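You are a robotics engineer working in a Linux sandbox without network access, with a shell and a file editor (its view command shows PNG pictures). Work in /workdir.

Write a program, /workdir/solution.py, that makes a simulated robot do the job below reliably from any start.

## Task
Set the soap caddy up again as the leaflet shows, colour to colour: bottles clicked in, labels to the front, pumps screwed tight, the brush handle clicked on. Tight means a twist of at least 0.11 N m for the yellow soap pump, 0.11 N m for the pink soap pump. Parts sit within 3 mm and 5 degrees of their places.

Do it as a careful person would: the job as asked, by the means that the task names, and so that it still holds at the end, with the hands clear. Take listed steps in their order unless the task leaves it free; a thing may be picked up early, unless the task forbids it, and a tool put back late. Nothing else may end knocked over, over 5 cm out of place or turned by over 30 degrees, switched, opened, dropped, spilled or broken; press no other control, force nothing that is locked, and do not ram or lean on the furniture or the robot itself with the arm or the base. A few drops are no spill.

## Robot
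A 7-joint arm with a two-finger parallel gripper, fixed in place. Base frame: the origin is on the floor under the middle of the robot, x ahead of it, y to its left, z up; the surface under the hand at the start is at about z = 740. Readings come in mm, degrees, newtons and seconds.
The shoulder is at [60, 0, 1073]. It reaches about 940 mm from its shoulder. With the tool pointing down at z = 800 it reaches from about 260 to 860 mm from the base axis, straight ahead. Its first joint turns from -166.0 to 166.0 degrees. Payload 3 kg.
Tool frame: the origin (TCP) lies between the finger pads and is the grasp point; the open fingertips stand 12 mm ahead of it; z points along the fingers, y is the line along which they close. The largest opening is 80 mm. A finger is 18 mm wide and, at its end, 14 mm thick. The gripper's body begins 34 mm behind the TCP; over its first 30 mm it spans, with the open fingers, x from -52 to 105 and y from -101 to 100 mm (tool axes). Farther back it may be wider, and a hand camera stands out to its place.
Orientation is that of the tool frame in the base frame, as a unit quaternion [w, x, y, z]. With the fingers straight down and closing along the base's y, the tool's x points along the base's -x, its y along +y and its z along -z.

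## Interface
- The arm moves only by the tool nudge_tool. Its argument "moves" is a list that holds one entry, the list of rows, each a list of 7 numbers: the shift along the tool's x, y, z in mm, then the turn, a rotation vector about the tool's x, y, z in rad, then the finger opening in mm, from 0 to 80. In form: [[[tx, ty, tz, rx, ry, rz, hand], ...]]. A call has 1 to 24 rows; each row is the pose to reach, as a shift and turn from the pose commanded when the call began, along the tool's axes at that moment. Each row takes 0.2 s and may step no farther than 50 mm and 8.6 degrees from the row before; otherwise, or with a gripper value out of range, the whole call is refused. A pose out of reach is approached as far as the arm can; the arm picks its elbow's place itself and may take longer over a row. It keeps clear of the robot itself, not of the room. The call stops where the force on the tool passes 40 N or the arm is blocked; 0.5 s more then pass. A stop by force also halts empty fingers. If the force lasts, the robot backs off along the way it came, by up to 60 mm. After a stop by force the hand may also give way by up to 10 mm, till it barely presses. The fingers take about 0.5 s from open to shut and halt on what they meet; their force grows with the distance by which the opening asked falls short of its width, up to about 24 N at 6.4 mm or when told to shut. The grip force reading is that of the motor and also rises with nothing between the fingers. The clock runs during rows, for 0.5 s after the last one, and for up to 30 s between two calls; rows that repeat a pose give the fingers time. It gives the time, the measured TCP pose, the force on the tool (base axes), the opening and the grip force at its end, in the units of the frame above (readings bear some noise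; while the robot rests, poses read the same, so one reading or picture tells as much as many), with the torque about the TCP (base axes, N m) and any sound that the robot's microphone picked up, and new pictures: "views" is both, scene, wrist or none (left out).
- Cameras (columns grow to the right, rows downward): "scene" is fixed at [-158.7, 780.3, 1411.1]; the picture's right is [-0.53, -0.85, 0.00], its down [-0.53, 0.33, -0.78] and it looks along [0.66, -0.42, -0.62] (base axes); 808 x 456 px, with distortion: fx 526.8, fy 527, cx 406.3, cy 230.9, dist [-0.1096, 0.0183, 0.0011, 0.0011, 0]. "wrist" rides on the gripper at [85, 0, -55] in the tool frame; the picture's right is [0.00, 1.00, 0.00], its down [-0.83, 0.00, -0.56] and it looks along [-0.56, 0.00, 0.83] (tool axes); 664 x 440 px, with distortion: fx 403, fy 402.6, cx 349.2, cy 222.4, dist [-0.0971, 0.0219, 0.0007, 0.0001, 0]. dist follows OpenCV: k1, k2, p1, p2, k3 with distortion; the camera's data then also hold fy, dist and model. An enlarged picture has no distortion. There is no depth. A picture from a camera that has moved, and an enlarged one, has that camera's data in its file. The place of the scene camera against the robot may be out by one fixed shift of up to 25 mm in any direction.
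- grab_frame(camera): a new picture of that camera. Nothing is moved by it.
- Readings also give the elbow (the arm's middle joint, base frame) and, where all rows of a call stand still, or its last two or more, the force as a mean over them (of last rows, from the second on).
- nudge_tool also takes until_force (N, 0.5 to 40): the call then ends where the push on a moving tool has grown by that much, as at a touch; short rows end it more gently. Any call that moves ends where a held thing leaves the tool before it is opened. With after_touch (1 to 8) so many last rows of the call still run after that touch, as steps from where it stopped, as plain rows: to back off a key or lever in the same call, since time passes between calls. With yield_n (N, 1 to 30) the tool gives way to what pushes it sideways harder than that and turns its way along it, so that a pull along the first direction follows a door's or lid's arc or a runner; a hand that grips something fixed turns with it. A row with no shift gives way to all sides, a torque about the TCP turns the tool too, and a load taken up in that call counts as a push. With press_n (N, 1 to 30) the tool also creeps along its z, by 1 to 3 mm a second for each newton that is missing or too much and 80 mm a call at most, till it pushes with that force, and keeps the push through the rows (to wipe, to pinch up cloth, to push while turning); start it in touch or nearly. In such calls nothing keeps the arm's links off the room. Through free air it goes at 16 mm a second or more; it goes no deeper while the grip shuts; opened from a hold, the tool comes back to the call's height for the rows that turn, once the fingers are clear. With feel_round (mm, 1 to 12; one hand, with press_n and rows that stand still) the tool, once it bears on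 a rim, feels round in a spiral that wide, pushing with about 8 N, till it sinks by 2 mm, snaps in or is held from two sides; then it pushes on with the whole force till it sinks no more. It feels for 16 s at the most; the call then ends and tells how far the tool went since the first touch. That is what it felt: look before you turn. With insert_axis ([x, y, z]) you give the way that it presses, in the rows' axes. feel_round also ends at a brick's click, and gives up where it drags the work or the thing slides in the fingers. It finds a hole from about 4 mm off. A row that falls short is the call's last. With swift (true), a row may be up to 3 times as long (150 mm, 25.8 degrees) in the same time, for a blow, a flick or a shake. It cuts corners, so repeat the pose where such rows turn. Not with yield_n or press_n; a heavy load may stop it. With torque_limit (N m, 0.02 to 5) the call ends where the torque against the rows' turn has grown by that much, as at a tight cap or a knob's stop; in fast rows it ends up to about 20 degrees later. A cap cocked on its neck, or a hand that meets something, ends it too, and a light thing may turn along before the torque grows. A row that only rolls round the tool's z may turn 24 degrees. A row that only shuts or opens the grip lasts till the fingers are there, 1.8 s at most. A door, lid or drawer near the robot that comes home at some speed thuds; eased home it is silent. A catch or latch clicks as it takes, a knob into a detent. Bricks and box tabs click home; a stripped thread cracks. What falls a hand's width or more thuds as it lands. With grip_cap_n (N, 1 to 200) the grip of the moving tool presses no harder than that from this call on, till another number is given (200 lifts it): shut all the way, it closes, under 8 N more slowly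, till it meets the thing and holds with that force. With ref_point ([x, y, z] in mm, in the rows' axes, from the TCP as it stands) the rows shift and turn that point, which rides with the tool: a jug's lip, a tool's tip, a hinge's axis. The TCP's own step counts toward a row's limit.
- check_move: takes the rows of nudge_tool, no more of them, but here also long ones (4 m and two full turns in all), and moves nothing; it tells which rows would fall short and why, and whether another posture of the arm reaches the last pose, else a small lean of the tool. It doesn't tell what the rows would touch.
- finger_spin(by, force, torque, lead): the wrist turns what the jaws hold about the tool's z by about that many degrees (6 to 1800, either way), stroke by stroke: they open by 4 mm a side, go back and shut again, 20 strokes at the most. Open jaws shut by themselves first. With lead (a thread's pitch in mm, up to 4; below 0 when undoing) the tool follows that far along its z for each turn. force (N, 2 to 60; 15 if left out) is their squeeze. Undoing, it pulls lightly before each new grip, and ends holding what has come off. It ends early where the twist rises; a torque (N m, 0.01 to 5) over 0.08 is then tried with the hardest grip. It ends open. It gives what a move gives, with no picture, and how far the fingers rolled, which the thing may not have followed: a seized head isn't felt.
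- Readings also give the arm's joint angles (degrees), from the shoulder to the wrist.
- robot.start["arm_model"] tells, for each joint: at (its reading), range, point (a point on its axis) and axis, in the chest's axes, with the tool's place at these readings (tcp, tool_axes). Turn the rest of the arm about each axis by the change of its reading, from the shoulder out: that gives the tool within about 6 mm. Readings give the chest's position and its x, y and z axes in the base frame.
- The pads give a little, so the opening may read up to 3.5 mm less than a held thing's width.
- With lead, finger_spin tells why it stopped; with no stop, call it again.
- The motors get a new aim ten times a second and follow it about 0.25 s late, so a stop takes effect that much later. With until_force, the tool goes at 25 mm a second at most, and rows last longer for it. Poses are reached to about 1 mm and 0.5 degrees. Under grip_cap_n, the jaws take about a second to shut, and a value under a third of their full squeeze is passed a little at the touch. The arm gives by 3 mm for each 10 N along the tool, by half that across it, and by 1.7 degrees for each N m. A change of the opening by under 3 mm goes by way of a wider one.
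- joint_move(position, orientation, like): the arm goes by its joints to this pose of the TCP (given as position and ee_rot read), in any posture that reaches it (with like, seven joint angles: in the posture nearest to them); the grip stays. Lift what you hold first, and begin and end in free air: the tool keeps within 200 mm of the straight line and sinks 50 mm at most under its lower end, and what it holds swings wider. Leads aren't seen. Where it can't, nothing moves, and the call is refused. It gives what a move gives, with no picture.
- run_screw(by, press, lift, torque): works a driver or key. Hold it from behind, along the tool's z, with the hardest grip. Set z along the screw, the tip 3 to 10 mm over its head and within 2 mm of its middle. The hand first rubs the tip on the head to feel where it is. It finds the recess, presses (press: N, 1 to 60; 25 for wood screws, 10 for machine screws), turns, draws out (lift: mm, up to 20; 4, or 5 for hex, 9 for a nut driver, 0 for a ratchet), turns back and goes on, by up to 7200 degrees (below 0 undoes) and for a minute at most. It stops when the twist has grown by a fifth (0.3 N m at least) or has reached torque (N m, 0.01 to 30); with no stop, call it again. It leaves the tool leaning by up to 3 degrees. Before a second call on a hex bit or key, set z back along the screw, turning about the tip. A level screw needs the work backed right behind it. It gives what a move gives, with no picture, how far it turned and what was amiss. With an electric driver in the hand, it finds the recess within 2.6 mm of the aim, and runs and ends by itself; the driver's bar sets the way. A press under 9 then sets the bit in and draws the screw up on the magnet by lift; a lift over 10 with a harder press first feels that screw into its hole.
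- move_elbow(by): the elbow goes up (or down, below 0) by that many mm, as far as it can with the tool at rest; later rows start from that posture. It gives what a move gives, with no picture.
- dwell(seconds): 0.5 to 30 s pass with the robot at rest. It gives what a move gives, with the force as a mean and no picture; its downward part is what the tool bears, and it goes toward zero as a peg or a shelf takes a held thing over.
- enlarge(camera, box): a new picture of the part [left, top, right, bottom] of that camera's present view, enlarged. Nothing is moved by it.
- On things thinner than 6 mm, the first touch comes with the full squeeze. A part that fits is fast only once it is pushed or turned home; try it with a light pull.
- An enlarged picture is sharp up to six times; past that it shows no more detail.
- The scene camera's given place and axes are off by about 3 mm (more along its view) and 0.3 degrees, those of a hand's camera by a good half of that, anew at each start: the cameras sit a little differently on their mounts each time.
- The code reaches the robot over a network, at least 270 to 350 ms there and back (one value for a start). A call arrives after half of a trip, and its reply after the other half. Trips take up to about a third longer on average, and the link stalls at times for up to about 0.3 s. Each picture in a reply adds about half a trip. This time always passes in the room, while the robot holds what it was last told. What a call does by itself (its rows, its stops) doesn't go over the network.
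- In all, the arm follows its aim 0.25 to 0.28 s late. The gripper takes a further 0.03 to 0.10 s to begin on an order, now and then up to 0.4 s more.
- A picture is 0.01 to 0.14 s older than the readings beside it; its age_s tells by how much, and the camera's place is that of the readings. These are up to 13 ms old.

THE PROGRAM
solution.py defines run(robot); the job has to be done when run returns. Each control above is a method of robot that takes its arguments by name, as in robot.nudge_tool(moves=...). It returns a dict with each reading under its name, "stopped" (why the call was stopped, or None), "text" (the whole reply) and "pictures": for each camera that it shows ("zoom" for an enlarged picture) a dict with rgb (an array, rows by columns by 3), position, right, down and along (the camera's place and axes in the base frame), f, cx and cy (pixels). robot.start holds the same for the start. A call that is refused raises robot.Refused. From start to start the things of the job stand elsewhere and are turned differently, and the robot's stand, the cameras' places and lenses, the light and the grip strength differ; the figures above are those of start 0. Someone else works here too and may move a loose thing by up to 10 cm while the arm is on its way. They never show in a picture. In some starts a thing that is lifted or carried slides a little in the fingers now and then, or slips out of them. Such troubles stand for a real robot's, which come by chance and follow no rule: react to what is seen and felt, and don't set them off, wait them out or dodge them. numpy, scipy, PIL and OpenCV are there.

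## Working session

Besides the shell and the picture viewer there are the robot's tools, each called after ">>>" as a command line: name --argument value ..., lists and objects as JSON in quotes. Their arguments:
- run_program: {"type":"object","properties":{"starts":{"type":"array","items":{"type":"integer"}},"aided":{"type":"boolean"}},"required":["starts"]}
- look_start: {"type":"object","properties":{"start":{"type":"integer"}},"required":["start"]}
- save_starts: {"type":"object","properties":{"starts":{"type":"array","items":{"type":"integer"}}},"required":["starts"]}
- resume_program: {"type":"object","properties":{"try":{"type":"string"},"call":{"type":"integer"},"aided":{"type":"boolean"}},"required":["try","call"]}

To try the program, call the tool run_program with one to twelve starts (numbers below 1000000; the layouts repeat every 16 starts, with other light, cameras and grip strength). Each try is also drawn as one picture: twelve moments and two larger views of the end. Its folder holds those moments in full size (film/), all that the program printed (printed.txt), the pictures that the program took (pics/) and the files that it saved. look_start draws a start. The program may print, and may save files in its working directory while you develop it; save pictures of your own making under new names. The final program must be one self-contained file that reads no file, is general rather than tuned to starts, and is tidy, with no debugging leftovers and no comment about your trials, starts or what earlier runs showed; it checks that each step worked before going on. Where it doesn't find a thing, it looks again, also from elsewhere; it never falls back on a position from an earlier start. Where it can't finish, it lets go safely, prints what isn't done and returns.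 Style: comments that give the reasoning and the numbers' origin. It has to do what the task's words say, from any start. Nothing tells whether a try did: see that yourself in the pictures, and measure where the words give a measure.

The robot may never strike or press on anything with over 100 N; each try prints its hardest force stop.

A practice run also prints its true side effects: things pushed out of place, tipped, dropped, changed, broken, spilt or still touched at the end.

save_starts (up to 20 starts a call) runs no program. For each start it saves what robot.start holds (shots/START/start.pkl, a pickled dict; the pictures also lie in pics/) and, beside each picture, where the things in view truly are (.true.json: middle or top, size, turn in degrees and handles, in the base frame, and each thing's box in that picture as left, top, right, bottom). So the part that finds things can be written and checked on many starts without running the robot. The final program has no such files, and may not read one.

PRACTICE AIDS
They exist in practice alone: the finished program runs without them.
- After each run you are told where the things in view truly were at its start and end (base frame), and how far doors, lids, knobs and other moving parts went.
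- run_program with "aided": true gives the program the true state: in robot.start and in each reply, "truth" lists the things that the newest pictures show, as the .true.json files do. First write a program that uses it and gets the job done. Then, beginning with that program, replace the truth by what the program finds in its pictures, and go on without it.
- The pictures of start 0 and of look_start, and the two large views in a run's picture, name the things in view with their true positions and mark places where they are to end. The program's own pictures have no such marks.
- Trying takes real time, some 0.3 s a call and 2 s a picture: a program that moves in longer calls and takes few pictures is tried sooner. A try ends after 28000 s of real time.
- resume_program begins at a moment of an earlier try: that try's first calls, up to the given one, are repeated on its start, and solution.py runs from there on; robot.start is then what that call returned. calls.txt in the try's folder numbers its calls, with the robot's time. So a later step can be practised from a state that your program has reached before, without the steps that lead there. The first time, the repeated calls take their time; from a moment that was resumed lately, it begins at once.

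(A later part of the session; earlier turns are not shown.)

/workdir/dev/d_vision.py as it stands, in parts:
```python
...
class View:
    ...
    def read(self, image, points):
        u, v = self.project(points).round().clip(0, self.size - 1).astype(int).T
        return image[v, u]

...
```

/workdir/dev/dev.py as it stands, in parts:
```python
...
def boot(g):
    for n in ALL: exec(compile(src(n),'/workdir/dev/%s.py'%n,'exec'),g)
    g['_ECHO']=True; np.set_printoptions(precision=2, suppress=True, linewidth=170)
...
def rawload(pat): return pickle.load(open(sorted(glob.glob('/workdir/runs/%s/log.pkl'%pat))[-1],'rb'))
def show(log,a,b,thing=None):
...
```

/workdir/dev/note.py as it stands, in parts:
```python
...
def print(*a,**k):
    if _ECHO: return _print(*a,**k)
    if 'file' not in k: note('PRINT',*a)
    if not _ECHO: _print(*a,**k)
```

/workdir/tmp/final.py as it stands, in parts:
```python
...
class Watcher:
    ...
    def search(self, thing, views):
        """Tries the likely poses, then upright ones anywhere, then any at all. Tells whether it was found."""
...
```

>>> run_program --starts '[208,209,212,213,214,215,216,217,218,219,220,221]' --aided true

```text
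start 208: the program ran to its end; ended at 1088 s after 514 calls; force stops 0; side effects: none; picture: runs/047_start208/film.png
truly, at the start (base frame, mm): soap caddy middle [565.0, 379.0, 760.0], turned -144.0 degrees; sponge rack middle [469.0, 534.0, 763.0], turned 162.0 degrees; scouring sponge middle [546.0, 200.0, 768.0], turned -149.0 degrees; brush head middle [332.0, 747.0, 763.0], turned -2.0 degrees; dish soap bottle middle [336.0, 571.0, 796.0], turned 39.0 degrees; yellow soap pump middle [733.0, 341.0, 811.0], turned -70.0 degrees; hand soap bottle middle [404.0, 610.0, 796.0], turned 44.0 degrees; pink soap pump middle [752.0, 289.0, 811.0], turned -70.0 degrees; brush handle middle [781.0, 241.0, 806.0], turned -70.0 degrees; drying stand middle [762.0, 293.0, 781.0], turned -70.0 degrees
truly, at the end (base frame, mm): soap caddy middle [565.0, 379.0, 760.0], turned -144.0 degrees; sponge rack middle [591.0, 398.0, 777.0], turned -144.0 degrees; scouring sponge middle [591.0, 397.0, 786.0], turned -145.0 degrees; brush head middle [525.0, 349.0, 777.0], turned -20.0 degrees; dish soap bottle middle [657.0, 445.0, 810.0], turned -145.0 degrees; yellow soap pump middle [651.0, 453.0, 841.0], turned -144.0 degrees; hand soap bottle middle [474.0, 313.0, 810.0], turned -146.0 degrees; pink soap pump middle [468.0, 322.0, 841.0], turned -143.0 degrees; brush handle middle [525.0, 349.0, 848.0], turned -55.0 degrees; drying stand middle [761.0, 293.0, 781.0], turned -70.0 degrees
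brush head in place: the brush head is not where it was
pink bottle clicked in place: the pink bottle has slid too far in the fingers
pink pump on its bottle: the pink pump is not in the fingers
The caddy is set up.
calls 514 cpu 127

start 209: the program ran to its end; ended at 1092 s after 541 calls; force stops 0; side effects: none; picture: runs/047_start209/film.png
truly, at the start (base frame, mm): soap caddy middle [495.0, 372.0, 760.0], turned -41.0 degrees; sponge rack middle [301.0, 379.0, 763.0], turned -15.0 degrees; scouring sponge middle [596.0, 45.0, 768.0], turned 133.0 degrees; brush head middle [542.0, 479.0, 763.0], turned 162.0 degrees; dish soap bottle middle [182.0, 681.0, 796.0], turned 8.0 degrees; yellow soap pump middle [719.0, 277.0, 811.0], turned 57.0 degrees; hand soap bottle middle [321.0, 516.0, 796.0], turned 12.0 degrees; pink soap pump middle [778.0, 221.0, 811.0], turned -38.0 degrees; brush handle middle [828.0, 195.0, 806.0], turned -38.0 degrees; leaflet middle [670.0, 569.0, 873.0], turned -48.0 degrees
truly, at the end (base frame, mm): soap caddy middle [495.0, 372.0, 760.0], turned -41.0 degrees; sponge rack middle [472.0, 392.0, 777.0], turned -42.0 degrees; scouring sponge middle [473.0, 392.0, 786.0], turned -41.0 degrees; brush head middle [533.0, 339.0, 777.0], turned 130.0 degrees; dish soap bottle middle [410.0, 446.0, 810.0], turned -43.0 degrees; yellow soap pump middle [404.0, 438.0, 841.0], turned -40.0 degrees; hand soap bottle middle [580.0, 297.0, 810.0], turned -43.0 degrees; pink soap pump middle [573.0, 289.0, 841.0], turned -41.0 degrees; brush handle middle [533.0, 339.0, 848.0], turned -4.0 degrees; drying stand middle [784.0, 229.0, 781.0], turned -38.0 degrees
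yellow bottle clicked in place: the yellow bottle is not in the fingers
pink bottle clicked in place: the thing slipped out of the fingers
brush handle clicked in place: the thing slipped out of the fingers
The caddy is set up.
calls 541 cpu 120

start 212: the program ran to its end; ended at 1055 s after 515 calls; force stops 0; side effects: none; picture: runs/047_start212/film.png
truly, at the start (base frame, mm): soap caddy middle [452.0, 476.0, 760.0], turned -97.0 degrees; sponge rack middle [192.0, 563.0, 763.0], turned 74.0 degrees; scouring sponge middle [608.0, 196.0, 768.0], turned 24.0 degrees; brush head middle [157.0, 685.0, 763.0], turned -61.0 degrees; dish soap bottle middle [302.0, 837.0, 796.0], turned 83.0 degrees; yellow soap pump middle [620.0, 340.0, 811.0], turned -13.0 degrees; hand soap bottle middle [389.0, 736.0, 796.0], turned -150.0 degrees; pink soap pump middle [674.0, 328.0, 811.0], turned -13.0 degrees; brush handle middle [729.0, 326.0, 806.0], turned -13.0 degrees
truly, at the end (base frame, mm): soap caddy middle [452.0, 476.0, 760.0], turned -97.0 degrees; sponge rack middle [456.0, 507.0, 777.0], turned 84.0 degrees; scouring sponge middle [457.0, 507.0, 786.0], turned -97.0 degrees; brush head middle [447.0, 427.0, 777.0], turned -78.0 degrees; dish soap bottle middle [465.0, 588.0, 810.0], turned -99.0 degrees; yellow soap pump middle [455.0, 590.0, 841.0], turned -99.0 degrees; hand soap bottle middle [439.0, 364.0, 810.0], turned -99.0 degrees; pink soap pump middle [429.0, 364.0, 841.0], turned -95.0 degrees; brush handle middle [447.0, 427.0, 848.0], turned 9.0 degrees; leaflet middle [704.0, 719.0, 873.0], turned -44.0 degrees; drying stand middle [676.0, 338.0, 781.0], turned -13.0 degrees
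brush handle clicked in place: the thing slipped out of the fingers
The caddy is set up.
calls 515 cpu 116

start 213: the program ran to its end; ended at 1057 s after 470 calls; force stops 0; side effects: none; picture: runs/047_start213/film.png
truly, at the start (base frame, mm): soap caddy middle [379.0, 319.0, 760.0], turned -152.0 degrees; sponge rack middle [133.0, 377.0, 763.0], turned -42.0 degrees; scouring sponge middle [567.0, -29.0, 768.0], turned 3.0 degrees; brush head middle [259.0, 424.0, 763.0], turned -50.0 degrees; dish soap bottle middle [168.0, 455.0, 796.0], turned -84.0 degrees; yellow soap pump middle [539.0, 186.0, 811.0], turned -31.0 degrees; hand soap bottle middle [341.0, 538.0, 796.0], turned -96.0 degrees; pink soap pump middle [586.0, 158.0, 811.0], turned -31.0 degrees; brush handle middle [639.0, 138.0, 806.0], turned -31.0 degrees
truly, at the end (base frame, mm): soap caddy middle [378.0, 318.0, 760.0], turned -153.0 degrees; sponge rack middle [406.0, 333.0, 777.0], turned 27.0 degrees; scouring sponge middle [406.0, 333.0, 786.0], turned -153.0 degrees; brush head middle [334.0, 296.0, 777.0], turned -53.0 degrees; dish soap bottle middle [479.0, 370.0, 810.0], turned -154.0 degrees; yellow soap pump middle [474.0, 379.0, 841.0], turned -154.0 degrees; hand soap bottle middle [278.0, 266.0, 810.0], turned -154.0 degrees; pink soap pump middle [273.0, 275.0, 841.0], turned -153.0 degrees; brush handle middle [334.0, 296.0, 848.0], turned -2.0 degrees; leaflet middle [652.0, 538.0, 873.0], turned -46.0 degrees; drying stand middle [592.0, 166.0, 781.0], turned -31.0 degrees
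brush head in place: the thing slipped out of the fingers
The caddy is set up.
calls 470 cpu 107

start 214: the program ran to its end; ended at 1240 s after 586 calls; force stops 0; side effects: none; picture: runs/047_start214/film.png
truly, at the start (base frame, mm): soap caddy middle [560.0, 293.0, 760.0], turned 60.0 degrees; sponge rack middle [449.0, 567.0, 763.0], turned 118.0 degrees; scouring sponge middle [631.0, 57.0, 768.0], turned 130.0 degrees; brush head middle [404.0, 352.0, 763.0], turned 95.0 degrees; dish soap bottle middle [226.0, 604.0, 796.0], turned -55.0 degrees; yellow soap pump middle [683.0, 103.0, 811.0], turned -34.0 degrees; hand soap bottle middle [327.0, 536.0, 796.0], turned -10.0 degrees; pink soap pump middle [728.0, 73.0, 811.0], turned -34.0 degrees; brush handle middle [779.0, 50.0, 806.0], turned -34.0 degrees
truly, at the end (base frame, mm): soap caddy middle [560.0, 293.0, 760.0], turned 60.0 degrees; sponge rack middle [545.0, 265.0, 777.0], turned 60.0 degrees; scouring sponge middle [547.0, 265.0, 786.0], turned 60.0 degrees; brush head middle [585.0, 335.0, 777.0], turned 85.0 degrees; dish soap bottle middle [504.0, 195.0, 810.0], turned 59.0 degrees; yellow soap pump middle [513.0, 190.0, 841.0], turned 63.0 degrees; hand soap bottle middle [617.0, 391.0, 810.0], turned 60.0 degrees; pink soap pump middle [626.0, 386.0, 841.0], turned 62.0 degrees; brush handle middle [585.0, 335.0, 848.0], turned -43.0 degrees
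pink pump on its bottle: the thing slipped out of the fingers
brush handle clicked in place: the thing slipped out of the fingers
brush handle clicked in place: the thing slipped out of the fingers
brush handle clicked in place: the thing slipped out of the fingers
brush handle clicked in place: the thing slipped out of the fingers
The caddy is set up.
calls 586 cpu 131

start 215: the program ran to its end; ended at 1441 s after 653 calls; force stops 0; side effects: none; picture: runs/047_start215/film.png
truly, at the start (base frame, mm): soap caddy middle [531.0, 301.0, 760.0], turned -26.0 degrees; sponge rack middle [501.0, 105.0, 763.0], turned -28.0 degrees; scouring sponge middle [846.0, 161.0, 768.0], turned -171.0 degrees; brush head middle [364.0, 602.0, 763.0], turned 0.0 degrees; dish soap bottle middle [286.0, 427.0, 796.0], turned -6.0 degrees; yellow soap pump middle [573.0, 134.0, 772.0], turned 84.0 degrees; hand soap bottle middle [401.0, 480.0, 796.0], turned 79.0 degrees; pink soap pump middle [733.0, 19.0, 811.0], turned -26.0 degrees; brush handle middle [787.0, 5.0, 806.0], turned -26.0 degrees; drying stand middle [737.0, 29.0, 781.0], turned -26.0 degrees
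truly, at the end (base frame, mm): soap caddy middle [530.0, 300.0, 760.0], turned -26.0 degrees; sponge rack middle [503.0, 314.0, 777.0], turned -26.0 degrees; scouring sponge middle [503.0, 313.0, 786.0], turned -26.0 degrees; brush head middle [576.0, 278.0, 777.0], turned -14.0 degrees; dish soap bottle middle [429.0, 350.0, 810.0], turned -28.0 degrees; yellow soap pump middle [425.0, 341.0, 841.0], turned -25.0 degrees; hand soap bottle middle [632.0, 251.0, 810.0], turned -28.0 degrees; pink soap pump middle [628.0, 241.0, 841.0], turned -24.0 degrees; brush handle middle [576.0, 278.0, 848.0], turned 6.0 degrees; leaflet middle [711.0, 525.0, 873.0], turned -43.0 degrees
pink pump facing the front: the spout is 7 degrees off
The caddy is set up.
calls 653 cpu 162

start 216: the program ran to its end; ended at 971 s after 449 calls; force stops 0; side effects: none; picture: runs/047_start216/film.png
truly, at the start (base frame, mm): soap caddy middle [536.0, 285.0, 760.0], turned -42.0 degrees; sponge rack middle [431.0, 622.0, 763.0], turned -3.0 degrees; scouring sponge middle [325.0, 257.0, 768.0], turned -95.0 degrees; brush head middle [590.0, 389.0, 763.0], turned 98.0 degrees; dish soap bottle middle [215.0, 566.0, 796.0], turned 164.0 degrees; yellow soap pump middle [762.0, 212.0, 811.0], turned -71.0 degrees; hand soap bottle middle [272.0, 412.0, 796.0], turned -113.0 degrees; pink soap pump middle [780.0, 160.0, 811.0], turned -71.0 degrees; brush handle middle [808.0, 112.0, 806.0], turned -71.0 degrees; drying stand middle [790.0, 164.0, 781.0], turned -71.0 degrees
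truly, at the end (base frame, mm): soap caddy middle [537.0, 284.0, 760.0], turned -42.0 degrees; sponge rack middle [514.0, 306.0, 777.0], turned -42.0 degrees; scouring sponge middle [514.0, 305.0, 786.0], turned -42.0 degrees; brush head middle [574.0, 251.0, 777.0], turned 59.0 degrees; dish soap bottle middle [453.0, 360.0, 810.0], turned -44.0 degrees; yellow soap pump middle [446.0, 353.0, 841.0], turned -42.0 degrees; hand soap bottle middle [620.0, 208.0, 810.0], turned -41.0 degrees; pink soap pump middle [613.0, 201.0, 841.0], turned -42.0 degrees; brush handle middle [574.0, 251.0, 848.0], turned -56.0 degrees
The caddy is set up.
calls 449 cpu 103

start 217: the program ran to its end; ended at 1417 s after 647 calls; force stops 0; side effects: none; picture: runs/047_start217/film.png
truly, at the start (base frame, mm): soap caddy middle [607.0, 467.0, 760.0], turned -35.0 degrees; sponge rack middle [367.0, 482.0, 763.0], turned 149.0 degrees; scouring sponge middle [541.0, 241.0, 768.0], turned 29.0 degrees; brush head middle [322.0, 582.0, 763.0], turned 85.0 degrees; dish soap bottle middle [368.0, 718.0, 796.0], turned 61.0 degrees; yellow soap pump middle [788.0, 266.0, 811.0], turned -26.0 degrees; hand soap bottle middle [403.0, 629.0, 796.0], turned -111.0 degrees; pink soap pump middle [837.0, 242.0, 811.0], turned -26.0 degrees; brush handle middle [891.0, 227.0, 806.0], turned -26.0 degrees
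truly, at the end (base frame, mm): soap caddy middle [607.0, 467.0, 760.0], turned -35.0 degrees; sponge rack middle [582.0, 486.0, 777.0], turned 145.0 degrees; scouring sponge middle [582.0, 486.0, 786.0], turned -35.0 degrees; brush head middle [648.0, 439.0, 777.0], turned 48.0 degrees; dish soap bottle middle [514.0, 532.0, 810.0], turned -37.0 degrees; yellow soap pump middle [508.0, 524.0, 841.0], turned -35.0 degrees; hand soap bottle middle [699.0, 402.0, 810.0], turned -37.0 degrees; pink soap pump middle [693.0, 394.0, 841.0], turned -34.0 degrees; brush handle middle [648.0, 439.0, 848.0], turned -18.0 degrees; leaflet middle [728.0, 705.0, 873.0], turned -58.0 degrees
pink pump facing the front: the spout is 5 degrees off
The caddy is set up.
calls 647 cpu 133

start 218: the program ran to its end; ended at 954 s after 457 calls; force stops 0; side effects: none; picture: runs/047_start218/film.png
truly, at the start (base frame, mm): soap caddy middle [539.0, 383.0, 760.0], turned -160.0 degrees; sponge rack middle [237.0, 569.0, 763.0], turned -121.0 degrees; scouring sponge middle [475.0, 140.0, 768.0], turned -40.0 degrees; brush head middle [279.0, 351.0, 763.0], turned -29.0 degrees; dish soap bottle middle [264.0, 755.0, 796.0], turned -64.0 degrees; yellow soap pump middle [618.0, 202.0, 811.0], turned -72.0 degrees; hand soap bottle middle [378.0, 500.0, 796.0], turned -179.0 degrees; pink soap pump middle [635.0, 150.0, 811.0], turned -72.0 degrees; brush handle middle [662.0, 101.0, 806.0], turned -72.0 degrees; drying stand middle [645.0, 153.0, 781.0], turned -72.0 degrees
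truly, at the end (base frame, mm): soap caddy middle [539.0, 383.0, 760.0], turned -159.0 degrees; sponge rack middle [569.0, 394.0, 777.0], turned -159.0 degrees; scouring sponge middle [569.0, 393.0, 786.0], turned -159.0 degrees; brush head middle [491.0, 364.0, 777.0], turned -47.0 degrees; dish soap bottle middle [645.0, 422.0, 810.0], turned -160.0 degrees; yellow soap pump middle [641.0, 432.0, 841.0], turned -160.0 degrees; hand soap bottle middle [433.0, 343.0, 810.0], turned -158.0 degrees; pink soap pump middle [429.0, 353.0, 841.0], turned -160.0 degrees; brush handle middle [491.0, 364.0, 848.0], turned -39.0 degrees; leaflet middle [671.0, 656.0, 873.0], turned -44.0 degrees; drying stand middle [645.0, 153.0, 781.0], turned -72.0 degrees
The caddy is set up.
calls 457 cpu 105

start 219: the program ran to its end; ended at 971 s after 435 calls; force stops 0; side effects: none; picture: runs/047_start219/film.png
truly, at the start (base frame, mm): soap caddy middle [606.0, 410.0, 760.0], turned -37.0 degrees; sponge rack middle [209.0, 587.0, 763.0], turned 171.0 degrees; scouring sponge middle [599.0, 253.0, 768.0], turned -52.0 degrees; brush head middle [397.0, 442.0, 763.0], turned 102.0 degrees; dish soap bottle middle [407.0, 780.0, 796.0], turned 77.0 degrees; yellow soap pump middle [728.0, 148.0, 811.0], turned -57.0 degrees; hand soap bottle middle [507.0, 622.0, 796.0], turned 96.0 degrees; pink soap pump middle [758.0, 102.0, 811.0], turned -57.0 degrees; brush handle middle [796.0, 62.0, 806.0], turned -57.0 degrees
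truly, at the end (base frame, mm): soap caddy middle [606.0, 410.0, 760.0], turned -37.0 degrees; sponge rack middle [581.0, 428.0, 777.0], turned 143.0 degrees; scouring sponge middle [581.0, 429.0, 786.0], turned -37.0 degrees; brush head middle [647.0, 380.0, 777.0], turned 88.0 degrees; dish soap bottle middle [516.0, 478.0, 810.0], turned -39.0 degrees; yellow soap pump middle [510.0, 470.0, 841.0], turned -37.0 degrees; hand soap bottle middle [696.0, 342.0, 810.0], turned -38.0 degrees; pink soap pump middle [690.0, 334.0, 841.0], turned -36.0 degrees; brush handle middle [647.0, 380.0, 848.0], turned -38.0 degrees; leaflet middle [816.0, 575.0, 873.0], turned -36.0 degrees
The caddy is set up.
calls 435 cpu 108

start 220: the program ran to its end; ended at 1030 s after 485 calls; force stops 0; side effects: none; picture: runs/047_start220/film.png
truly, at the start (base frame, mm): soap caddy middle [556.0, 387.0, 760.0], turned -87.0 degrees; sponge rack middle [288.0, 603.0, 763.0], turned 130.0 degrees; scouring sponge middle [459.0, 211.0, 768.0], turned -76.0 degrees; brush head middle [235.0, 478.0, 763.0], turned 141.0 degrees; dish soap bottle middle [390.0, 778.0, 796.0], turned -171.0 degrees; yellow soap pump middle [729.0, 265.0, 811.0], turned -42.0 degrees; hand soap bottle middle [409.0, 541.0, 796.0], turned -51.0 degrees; pink soap pump middle [770.0, 228.0, 811.0], turned -42.0 degrees; brush handle middle [818.0, 199.0, 806.0], turned -42.0 degrees
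truly, at the end (base frame, mm): soap caddy middle [557.0, 387.0, 760.0], turned -87.0 degrees; sponge rack middle [555.0, 418.0, 777.0], turned 93.0 degrees; scouring sponge middle [555.0, 417.0, 786.0], turned -87.0 degrees; brush head middle [559.0, 336.0, 777.0], turned 108.0 degrees; dish soap bottle middle [550.0, 499.0, 810.0], turned -87.0 degrees; yellow soap pump middle [540.0, 499.0, 841.0], turned -86.0 degrees; hand soap bottle middle [564.0, 274.0, 810.0], turned -88.0 degrees; pink soap pump middle [553.0, 273.0, 841.0], turned -85.0 degrees; brush handle middle [559.0, 336.0, 848.0], turned -27.0 degrees; drying stand middle [777.0, 236.0, 781.0], turned -42.0 degrees; leaflet middle [687.0, 663.0, 873.0], turned -42.0 degrees
The caddy is set up.
calls 485 cpu 106

start 221: the program ran to its end; ended at 953 s after 440 calls; force stops 0; side effects: none; picture: runs/047_start221/film.png
truly, at the start (base frame, mm): soap caddy middle [447.0, 355.0, 760.0], turned -139.0 degrees; sponge rack middle [59.0, 546.0, 763.0], turned 66.0 degrees; scouring sponge middle [429.0, 133.0, 768.0], turned -72.0 degrees; brush head middle [119.0, 439.0, 763.0], turned 91.0 degrees; dish soap bottle middle [390.0, 627.0, 796.0], turned -65.0 degrees; yellow soap pump middle [636.0, 319.0, 811.0], turned -72.0 degrees; hand soap bottle middle [438.0, 520.0, 796.0], turned 114.0 degrees; pink soap pump middle [653.0, 267.0, 811.0], turned -72.0 degrees; brush handle middle [680.0, 218.0, 806.0], turned -72.0 degrees; drying stand middle [662.0, 270.0, 781.0], turned -72.0 degrees
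truly, at the end (base frame, mm): soap caddy middle [446.0, 354.0, 760.0], turned -139.0 degrees; sponge rack middle [470.0, 376.0, 777.0], turned 41.0 degrees; scouring sponge middle [469.0, 375.0, 786.0], turned -139.0 degrees; brush head middle [410.0, 322.0, 777.0], turned 54.0 degrees; dish soap bottle middle [532.0, 429.0, 810.0], turned -140.0 degrees; yellow soap pump middle [525.0, 436.0, 841.0], turned -137.0 degrees; hand soap bottle middle [361.0, 280.0, 810.0], turned -140.0 degrees; pink soap pump middle [355.0, 288.0, 841.0], turned -137.0 degrees; brush handle middle [410.0, 322.0, 848.0], turned -50.0 degrees; leaflet middle [761.0, 516.0, 873.0], turned -45.0 degrees; drying stand middle [662.0, 270.0, 781.0], turned -72.0 degrees
The caddy is set up.
calls 440 cpu 103
```

```bash
cd /workdir; export OMP_NUM_THREADS=1 OPENBLAS_NUM_THREADS=1; for s in 209 212 214; do echo == $s; grep -n "PRINT\|aside\|plan\|in hand brush handle" runs/047_start$s/notes.txt | tail -14; done
```

```text
== 209
44:[146] plan yellow bottle 0.06 tilt [0.0, 0.0] [0.0, 0.0, 83.0]
45:[156] PRINT yellow bottle clicked in place: the yellow bottle is not in the fingers
50:[175] plan yellow bottle 0.06 tilt [0.0, 0.0] [0.0, 0.0, 83.0]
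58:[198] plan pink bottle 0.05 tilt [0.0, 0.0] [0.0, 0.0, 83.0]
61:[212] PRINT pink bottle clicked in place: the thing slipped out of the fingers
65:[224] plan pink bottle 5.28 tilt [0.0, -45.0] [0.0, 0.0, 83.0]
72:[250] plan yellow pump 1.61 tilt [0.0, 0.0] [0.0, 0.0, 17.0]
112:[347] plan pink pump 2.18 tilt [0.0, 0.0] [0.0, 0.0, 17.0]
159:[477] plan brush handle 2.79 tilt [0.0, -10.0] [0.0, 0.0, 97.0]
160:[487] PRINT brush handle clicked in place: the thing slipped out of the fingers
164:[501] plan brush handle 2.60 tilt [0.0, 0.0] [0.0, 0.0, 97.0]
166:[512] in hand brush handle 0.95 [-0.52, 0.2, 0.08, -0.03, 0.4, -0.0]
168:[519] in hand brush handle 0.84 [-0.34, 0.31, -0.1, -0.0, 0.16, 0.0]
182:[541] PRINT The caddy is set up.
== 212
8:[44] plan rack 0.09 tilt [0.0, 0.0] [0.0, 0.0, 41.0]
19:[75] plan sponge 2.32 tilt [0.0, 0.0] [0.0, -0.0, 57.0]
31:[105] plan brush head 2.54 tilt [0.0, 0.0] [-0.0, 0.0, 36.0]
46:[148] aside yellow bottle [3.32] [259.86, 659.95, 740.0] 0.00 54
51:[169] plan yellow bottle 0.46 tilt [0.0, 0.0] [0.0, 0.0, 83.0]
62:[205] plan pink bottle 1.01 tilt [0.0, -10.0] [0.0, 0.0, 83.0]
70:[228] plan yellow pump 1.65 tilt [0.0, 0.0] [0.0, 0.0, 17.0]
110:[322] plan pink pump 1.05 tilt [0.0, 0.0] [0.0, 0.0, 17.0]
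155:[452] plan brush handle 1.54 tilt [0.0, 0.0] [0.0, 0.0, 97.0]
156:[464] PRINT brush handle clicked in place: the thing slipped out of the fingers
160:[479] plan brush handle 1.53 tilt [0.0, 0.0] [0.0, 0.0, 97.0]
162:[492] in hand brush handle 0.73 [0.04, 0.6, -0.11, 0.05, 0.03, 0.01]
164:[496] in hand brush handle 0.79 [-0.74, 0.45, 0.36, 0.02, 0.85, -0.0]
178:[515] PRINT The caddy is set up.
== 214
99:[313] PRINT pink pump on its bottle: the thing slipped out of the fingers
103:[327] plan pink pump 1.49 tilt [0.0, 0.0] [0.0, 0.0, 17.0]
149:[446] plan brush handle 1.53 tilt [0.0, 0.0] [0.0, 0.0, 97.0]
150:[457] PRINT brush handle clicked in place: the thing slipped out of the fingers
154:[471] plan brush handle 1.56 tilt [0.0, 0.0] [0.0, 0.0, 97.0]
155:[482] PRINT brush handle clicked in place: the thing slipped out of the fingers
159:[497] plan brush handle 1.53 tilt [0.0, 0.0] [0.0, 0.0, 97.0]
160:[507] PRINT brush handle clicked in place: the thing slipped out of the fingers
164:[522] plan brush handle 1.53 tilt [0.0, 0.0] [0.0, 0.0, 97.0]
165:[534] PRINT brush handle clicked in place: the thing slipped out of the fingers
169:[548] plan brush handle 1.53 tilt [0.0, 0.0] [0.0, 0.0, 97.0]
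172:[562] in hand brush handle 0.82 [-0.78, 0.64, 2.92, -0.07, -0.7, -0.0]
174:[566] in hand brush handle 0.77 [-0.85, -0.21, -0.28, 0.11, -0.8, 0.02]
188:[586] PRINT The caddy is set up.
```

```bash
cd /workdir; export OMP_NUM_THREADS=1 OPENBLAS_NUM_THREADS=1; cat > tmp/t93.py <<'E'
exec(open('/workdir/dev/dev.py').read()); boot(globals())
for run,a,b in (('047_start214',452,461),('047_start214',478,484),('047_start214',504,508),('047_start214',556,562),('047_start212',460,466),('047_start209',483,489)):
    log=rawload(run); print(run); show(log,a,b,'brush handle')
log=rawload('047_start214'); print(log[457][2]['text'])
E
python tmp/t93.py
```

```text
047_start214
452 grab_ scene true [779.0,50.0,806.0] yaw -34.0 tilt 0 inhand 
453 nudge 12x[0.3,0.4,55.5,0.1,-0.3,0.4] g37 {'until_': 3.5} t971.8 p[778.9,50.5,886.5] y58.5 f[-0.1,-0.2,-0.7] tq0.04 w37.0
454 grab_ wrist true [779.0,50.0,806.0] yaw -34.0 tilt 0 inhand 
455 nudge 9x[0.1,0.3,40.8,0.2,0.5,0.7] g37 {'until_': 3.5} t975.3 p[779.6,51.7,845.0] y57.6 f[-1.1,0.0,0.7] tq0.00 w37.0
456 nudge 1x[0.0,0.0,0.0,0.0,0.0,0.0] g0  t976.6 p[779.6,51.8,845.1] y57.6 f[-0.14,-0.43,-0.28] tq0.01 w24.1
457 nudge 15x[-1.1,-0.6,-93.7,-0.0,-0.0,0.1] g0  t979.5 p[779.1,51.9,901.7] y57.6 f[0.5,-0.6,1.6] tq0.01 w0.0 STOP stopped in row 10: the held thing left the tool; the commanded pose is
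458 nudge 1x[0.0,0.0,0.0,0.0,0.0,0.0] g12  t981.2 p[779.2,51.9,901.3] y57.6 f[0.06,-0.36,0.24] tq-0.02 w11.8
459 nudge 7x[-0.1,-0.1,-39.7,-0.1,0.1,0.0] g12  t983.5 p[779.4,52.0,941.1] y57.6 f[0.3,0.1,-0.3] tq0.03 w11.8
460 nudge 1x[-0.4,-0.2,-1.2,0.1,-0.0,-0.0] g12  t984.6 p[779.2,51.9,941.8] y57.6 f[0.3,0.0,-0.8] tq0.00 w11.8
461 nudge 1x[0.0,0.0,0.0,0.0,0.0,0.0] g80  t986.1 p[779.2,51.9,941.8] y57.6 f[-0.17,0.17,0.03] tq-0.02 w80.0
047_start214
478 nudge 12x[0.7,-0.3,56.4,-0.0,-0.3,-0.7] g37 {'until_': 3.5} t1020.1 p[777.8,51.8,886.7] y74.3 f[-0.5,-0.1,-0.2] tq0.02 w37.1
479 grab_ wrist true [777.0,51.0,806.0] yaw -47.0 tilt 1 inhand 
480 nudge 9x[-0.0,0.0,40.9,0.3,0.3,-0.1] g37 {'until_': 3.5} t1023.6 p[777.6,52.2,845.7] y74.3 f[-0.1,0.7,-1.3] tq0.00 w37.1
481 nudge 1x[0.0,0.0,0.0,0.0,0.0,0.0] g0  t1025.0 p[777.6,52.2,845.8] y74.3 f[0.24,0.07,-0.23] tq-0.02 w24.1
482 nudge 15x[-1.4,0.6,-94.1,-0.1,-0.1,0.1] g0  t1028.4 p[777.2,52.0,926.8] y74.3 f[-0.1,0.0,-0.5] tq-0.01 w0.0 STOP stopped in row 13: the held thing left the tool; the commanded pose is
483 nudge 1x[0.0,0.0,0.0,0.0,0.0,0.0] g12  t1029.8 p[777.3,52.2,927.4] y74.3 f[-0.23,-0.08,0.01] tq-0.01 w12.0
484 nudge 7x[-0.2,-0.0,-40.4,-0.0,-0.0,-0.0] g12  t1032.1 p[777.2,52.0,968.3] y74.3 f[-1.2,0.3,0.2] tq0.01 w12.0
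047_start214
504 grab_ wrist true [777.0,51.0,806.0] yaw -49.0 tilt 0 inhand 
505 nudge 9x[-0.2,0.2,40.5,0.1,0.1,-2.1] g37 {'until_': 3.5} t1068.7 p[776.6,53.0,845.7] y-14.9 f[0.0,-0.1,-0.7] tq0.06 w37.1
506 nudge 1x[0.0,0.0,0.0,0.0,0.0,0.0] g0  t1070.1 p[776.6,52.9,845.9] y-14.9 f[0.13,0.08,0.13] tq0.00 w24.3
507 nudge 15x[-0.0,1.4,-94.1,-0.0,-0.0,0.0] g0  t1073.6 p[776.4,52.8,927.1] y-14.9 f[-0.1,-0.2,0.4] tq-0.01 w0.0 STOP stopped in row 13: the held thing left the tool; the commanded pose is
508 nudge 1x[0.0,0.0,0.0,0.0,0.0,0.0] g12  t1075.0 p[776.4,52.7,927.0] y-14.9 f[-0.16,0.04,-0.04] tq0.03 w12.1
047_start214
556 grab_ wrist true [779.0,53.0,806.0] yaw -76.0 tilt 0 inhand 
557 nudge 9x[-0.0,0.0,41.1,0.1,-0.3,-0.5] g37 {'until_': 3.5} t1176.8 p[778.0,54.1,845.4] y41.5 f[-0.5,0.1,-1.4] tq-0.02 w37.2
558 nudge 1x[0.0,0.0,0.0,0.0,0.0,0.0] g0  t1178.1 p[778.0,54.2,845.3] y41.5 f[0.12,0.18,0.06] tq-0.03 w24.2
559 nudge 15x[1.0,-0.4,-93.7,0.2,0.0,0.1] g0  t1182.1 p[777.6,54.4,938.9] y41.5 f[0.4,-0.2,-0.2] tq0.00 w24.2
560 grab_ wrist true [778.0,54.0,900.0] yaw -76.0 tilt 1 inhand 
561 grab_ wrist true [778.0,54.0,900.0] yaw -76.0 tilt 1 inhand 
562 grab_ scene true [778.0,54.0,900.0] yaw -76.0 tilt 1 inhand 
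047_start212
460 nudge 12x[-1.4,0.1,55.9,0.2,-0.4,0.7] g37 {'until_': 3.5} t948.4 p[728.7,327.1,886.5] y60.0 f[0.0,0.6,1.0] tq0.03 w37.0
461 grab_ wrist true [729.0,326.0,806.0] yaw -13.0 tilt 0 inhand 
462 nudge 9x[0.5,0.0,40.8,0.2,0.1,0.0] g37 {'until_': 3.5} t951.6 p[728.7,326.3,845.2] y60.0 f[0.4,-0.9,0.3] tq0.01 w37.0
463 nudge 1x[0.0,0.0,0.0,0.0,0.0,0.0] g0  t952.9 p[728.6,326.4,845.2] y60.0 f[-0.13,0.05,-0.1] tq0.05 w23.5
464 nudge 15x[0.8,-0.6,-93.8,0.1,-0.0,-0.0] g0  t956.5 p[729.0,326.1,934.5] y60.0 f[-0.1,-0.2,0.4] tq-0.02 w0.1 STOP stopped in row 15: the held thing left the tool; the commanded pose is
465 nudge 1x[0.0,0.0,0.0,0.0,0.0,0.0] g12  t958.2 p[729.0,326.2,934.7] y60.0 f[-0.04,-0.17,-0.2] tq0.00 w12.0
466 nudge 7x[-0.0,-0.0,-40.1,-0.1,-0.0,-0.0] g12  t960.4 p[728.5,326.6,975.0] y60.0 f[-0.4,-0.2,0.0] tq-0.02 w12.0
047_start209
483 nudge 12x[8.3,1.8,58.7,0.7,-0.1,1.5] g37 {'until_': 3.5} t985.0 p[821.8,196.1,884.2] y17.1 f[-0.5,0.5,0.6] tq-0.01 w36.8
484 grab_ wrist true [828.0,195.0,806.0] yaw -38.0 tilt 0 inhand 
485 nudge 9x[-0.2,-0.1,41.2,-0.5,-0.3,-2.2] g37 {'until_': 3.5} t988.4 p[829.1,196.5,844.0] y19.4 f[-0.1,0.0,0.3] tq0.01 w36.8
486 nudge 1x[0.0,0.0,0.0,0.0,0.0,0.0] g0  t989.6 p[828.8,196.8,843.7] y19.5 f[-0.23,-0.33,-0.07] tq0.00 w24.3
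487 nudge 15x[-14.2,-0.2,-92.4,-0.1,0.1,-0.2] g0  t992.5 p[829.5,197.0,904.5] y19.5 f[-0.4,0.2,0.4] tq0.04 w0.0 STOP stopped in row 11: the held thing left the tool; the commanded pose is
488 nudge 1x[0.0,0.0,0.0,0.0,0.0,0.0] g12  t993.8 p[829.7,197.0,905.0] y19.5 f[-0.09,-0.25,0.07] tq0.01 w12.1
489 nudge 7x[-0.2,-0.0,-40.3,-0.0,0.0,-0.0] g12  t996.0 p[823.8,195.1,944.8] y19.5 f[0.5,0.5,0.6] tq-0.01 w12.1
t: 979.5
position: [779.1, 51.9, 901.7]
ee_rot: [0.007, -0.482, 0.876, 0.001]
force: [0.5, -0.6, 1.6]
wrist_torque: [0.02, -0.02, 0.01]
grip_width: 0.0
grip_force: 29.0
joint angles: [1.9, 40.7, 2.8, 84.1, -1.8, 54.6, -52.7]
elbow: [326.3, 8.7, 1256.4]
joints allow a turn about the tool's z of: [190.0, -170.0]
chest position: [-0.2, 0.1, 1072.9]
chest axes: [[1.0, 0.0, 0.0002], [0.0, 1.0, 0.0], [-0.0002, 0.0, 1.0]]
stopped in row 10: the held thing left the tool; the commanded pose is now the measured one
```

```bash
cd /workdir; cat dev/b_things.py; grep -c "brush handle clicked in place: the thing slipped" runs/04[0-7]*/printed.txt runs/03[0-9]*/printed.txt | grep -v ":0"
```

```text
# ---------------------------------------------------------------------------
# The things, as measured in pictures. Each has its origin in the middle of its
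# foot and z up; its front (colour strips, label, spout, purple side) is at -y.
# ---------------------------------------------------------------------------

GREY, WOOD, BRISTLE, YELLOW, PINK, PURPLE, DARK, BLUE, UNKNOWN = range(9)
FLOOR = 14.0                                   # the caddy's floor, on which all parts stand
SOCKET = {YELLOW: -113.0, PINK: 113.0}         # places along the caddy
TRAY, CUP = -31.0, 50.0
RACK_PLATE = 4.0
SHELF = 82.0                                   # the drying stand's top, on which the collars rest
STAND_HOLES = (-55.0, 0.0, 55.0)
LEVELS = TABLE + np.array([0, FLOOR, FLOOR + RACK_PLATE])
COLLAR_LOOSE, COLLAR_TIGHT = 106.0, 98.0       # a pump's collar over its bottle's foot
STUD_SEAT = 36.0                               # the handle's foot over the brush head's


def painted(colour, *pieces):
    return [(piece, colour) for piece in pieces]


def caddy_pieces():
    def rim(outline, thickness, top, chamfer):
        return wall(outline, [(0, FLOOR - 1), (thickness, FLOOR - 1), (thickness, top), (chamfer, top),
                              (0, top - chamfer)])

    pieces = painted(GREY, block((-155, 155), (-50, 50), (2, FLOOR), 1.8), *rim(oblong(TRAY, 39, 23), 5, 22, 2),
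                     *rim(lathe((22.2, 0), at=(CUP, 0))[:, :2], 4, 34, 2))
    for colour, x in SOCKET.items():
        pieces += painted(GREY, *rim(oblong(x, 28, 28), 6, 40, 3.3))
        pieces += painted(colour, block((x - 22, x + 22), (-22, 22), (FLOOR - 1, FLOOR + 0.3)),
                          block((x - 30, x + 30), (-50.3, -49), (4, 12)))
    return pieces


def stand_pieces():
    return painted(WOOD, block((-85, 85), (-35, 35), (0, 7.5), 1.5), block((-85, 85), (-25, 25), (74.3, SHELF)),
                   block((-85, -77.2), (-25, 25), (7, 75)), block((77.2, 85), (-25, 25), (7, 75)))


def leaflet_pieces():
    return painted(GREY, apply(shift(y=-95) @ turn(X, -29.5), block((-211, 211), (0, 3), (0, 304))),
                   block((-211, 211), (-95, 95), (0, 3)))


def rack_wires():
    """The ends of its four legs and two bars, and of its plate's edges."""
    wires, edges = [], []
    for side in (-1, 1):
        wires.append([(-28.2, side * 20, 42.3), (28.2, side * 20, 42.3)])
        for end in (-1, 1):
            knee = (end * 30, side * 17, 34.6)
            wires += [[(end * 30, side * 17, 3), knee], [knee, (end * 28.2, side * 20, 42.3)]]
        edges += [[(-38, side * 21.8, 2), (38, side * 21.8, 2)], [(side * 38, -21.8, 2), (side * 38, 21.8, 2)]]
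    return np.array(wires + edges)


def rack_pieces():
    return painted(GREY, block((-38, 38), (-21.8, 21.8), (0, 3.6), 1), *(rod(a, b, 1.9) for a, b in rack_wires()[:10]))


def sponge_pieces():
    return [(block((-37, 37), (-13.5, 6.6), (0, 56), 3.5), PURPLE), (block((-37, 37), (6.6, 13.7), (0, 56), 2.4), DARK)]


def head_pieces():
    return [(lathe((20.7, 0), (17.4, 20)), BRISTLE), (lathe((21, 20), (21, 30.4), (8, 36), sides=32), WOOD),
            (lathe((4.5, 35), (4.5, 45.5), (3, 47), sides=16), GREY)]


def bottle_pieces(colour):
    return painted(colour, block((-27, 27), (-27, 27), (0, 93.4), 5), lathe((15, 93), (12.3, 99)),
                   lathe((12.3, 94), (12.3, 112))) + [(block((-22, 22), (-27.3, -26), (36, 76)), GREY)]


def pump_pieces(colour):
    """The origin is at the collar's lower rim."""
    return [(lathe((17, 0), (17, 17.9), (13.5, 20.8), sides=32), colour)] + painted(
        GREY, lathe((4, 20), (4, 36), sides=16), lathe((11.4, 35), (11.4, 46), (6.9, 47.8)),
        rod((0, -8, 42.6), (0, -29.3, 42.6), 2.6), rod((0, -29.3, 42.6), (0, -35.1, 36.1), 2.6),
        lathe((2.9, -70), (2.9, 1), sides=12))


def handle_pieces():
    return [(lathe((9.7, 0), (9.7, 13.5)), GREY),
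            (lathe((10.1, 13.5), (11.5, 50), (12.6, 100), (12.2, 108.6), (7.8, 116)), WOOD)]
runs/045_start1017/printed.txt:1
runs/045_start1059/printed.txt:1
runs/047_start209/printed.txt:1
runs/047_start212/printed.txt:1
runs/047_start214/printed.txt:4
```

```bash
cd /workdir; export OMP_NUM_THREADS=1 OPENBLAS_NUM_THREADS=1; cat > tmp/t94.py <<'E'
import glob,re,collections,os
tot=collections.defaultdict(lambda:[0,0])
for d in sorted(glob.glob('/workdir/runs/0[2-9]*')):
    if not os.path.exists(d+'/notes.txt'): continue
    L=open(d+'/notes.txt').read().split('\n'); s=''
    pr=open(d+'/printed.txt').read()
    if 'INJECT' in pr.upper() : continue
    for i,l in enumerate(L):
        m=re.match(r'\[(\d+)\] (plan|aside) (rack|sponge|brush head|brush handle|\w+ bottle|\w+ pump)',l)
        if m:
            n=m.group(3).split()[-1]; code='.'
            inh=False
            for k in L[i+1:]:
                if re.match(r'\[\d+\] (plan|aside|done)',k): break
                if 'in hand' in k: inh=True
                if 'PRINT' in k and ('slipped' in k or 'not in the fingers' in k): code='C' if inh else 'L'; break
                if 'PRINT' in k and 'slid too' in k: code='S'; break
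            s+=n[0].upper()+n[1]+code+' '
            tot[n][0]+=1; tot[n][1]+=code!='.'
    if re.search(r'\w\w[LCS] ',s): print(d[-14:],s)
print(dict(tot))
E
python tmp/t94.py
```

```text
uns/025_start0 RaC Ra. Sp. He. He. Bo. Bo. Pu. Pu. HaL Ha. 
uns/032_start4 Ra. Sp. HeC He. Bo. Bo. Bo. Pu. Pu. Pu. Ha. 
ns/033_start42 Ra. Ra. Ra. Ra. Ra. Ra. Ra. Sp. HeC He. Bo. BoC Bo. Bo. Pu. Pu. Ha. 
ns/034_start49 Ra. Sp. He. Sp. He. BoC Bo. Bo. Bo. Bo. Bo. Pu. Pu. Pu. Pu. Ha. 
ns/034_start52 Ra. Sp. He. HeC He. Bo. BoC Bo. Bo. Pu. Pu. Ha. 
ns/035_start66 Ra. Sp. Sp. He. BoC Bo. Bo. Pu. Pu. 
ns/036_start64 Ra. RaC RaC Ra. Ra. Ra. Ra. 
ns/036_start66 Ra. Sp. He. BoC Bo. BoC Bo. Pu. Pu. Pu. Ha. Ha. 
ns/037_start64 Ra. Ra. Sp. HeC 
ns/037_start66 Ra. Ra. Sp. He. He. BoC 
ns/037_start69 Ra. Ra. Sp. He. Bo. Bo. Pu. Pu. PuC Pu. Pu. Pu. Pu. Ha. 
ns/038_start66 Ra. Ra. Sp. He. BoC Bo. Bo. Bo. Bo. Bo. Pu. Pu. Pu. Pu. Ha. Ha. Ha. Ha. 
ns/038_start69 Ra. SpC SpC He. Bo. Bo. Pu. Pu. Pu. Pu. Pu. Ha. Ha. 
ns/040_start80 Ra. Ra. Sp. Sp. Sp. He. He. Bo. BoC Bo. BoC Bo. Bo. BoC Bo. Pu. Pu. Ha. 
/045_start1017 Ra. Ra. Sp. He. Bo. Bo. Pu. Pu. Pu. HaL Ha. 
/045_start1059 Ra. Sp. He. Bo. Bo. Pu. Pu. HaC Ha. 
s/046_start202 Ra. Sp. He. BoC Bo. Bo. Bo. Pu. PuS Pu. Ha. 
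s/046_start206 Ra. Sp. He. Bo. BoC Bo. Pu. Pu. Pu. Ha. 
s/046_start208 Ra. Sp. He. BoC Bo. Bo. Bo. Bo. Bo. Bo. Bo. BoC 
s/047_start208 Ra. Sp. He. He. Bo. BoS Bo. Pu. PuL Pu. Ha. 
s/047_start209 Ra. Sp. He. BoL Bo. BoC Bo. Pu. Pu. HaL Ha. 
s/047_start212 Ra. Sp. He. Bo. Bo. Bo. Pu. Pu. HaL Ha. 
s/047_start213 Ra. Sp. HeC He. Bo. Bo. Pu. Pu. Ha. 
s/047_start214 Ra. Sp. He. Bo. Bo. Pu. PuL Pu. HaL HaL HaL HaL Ha. 
{'rack': [141, 3], 'sponge': [122, 2], 'head': [125, 5], 'bottle': [235, 18], 'pump': [298, 4], 'handle': [102, 9]}
```

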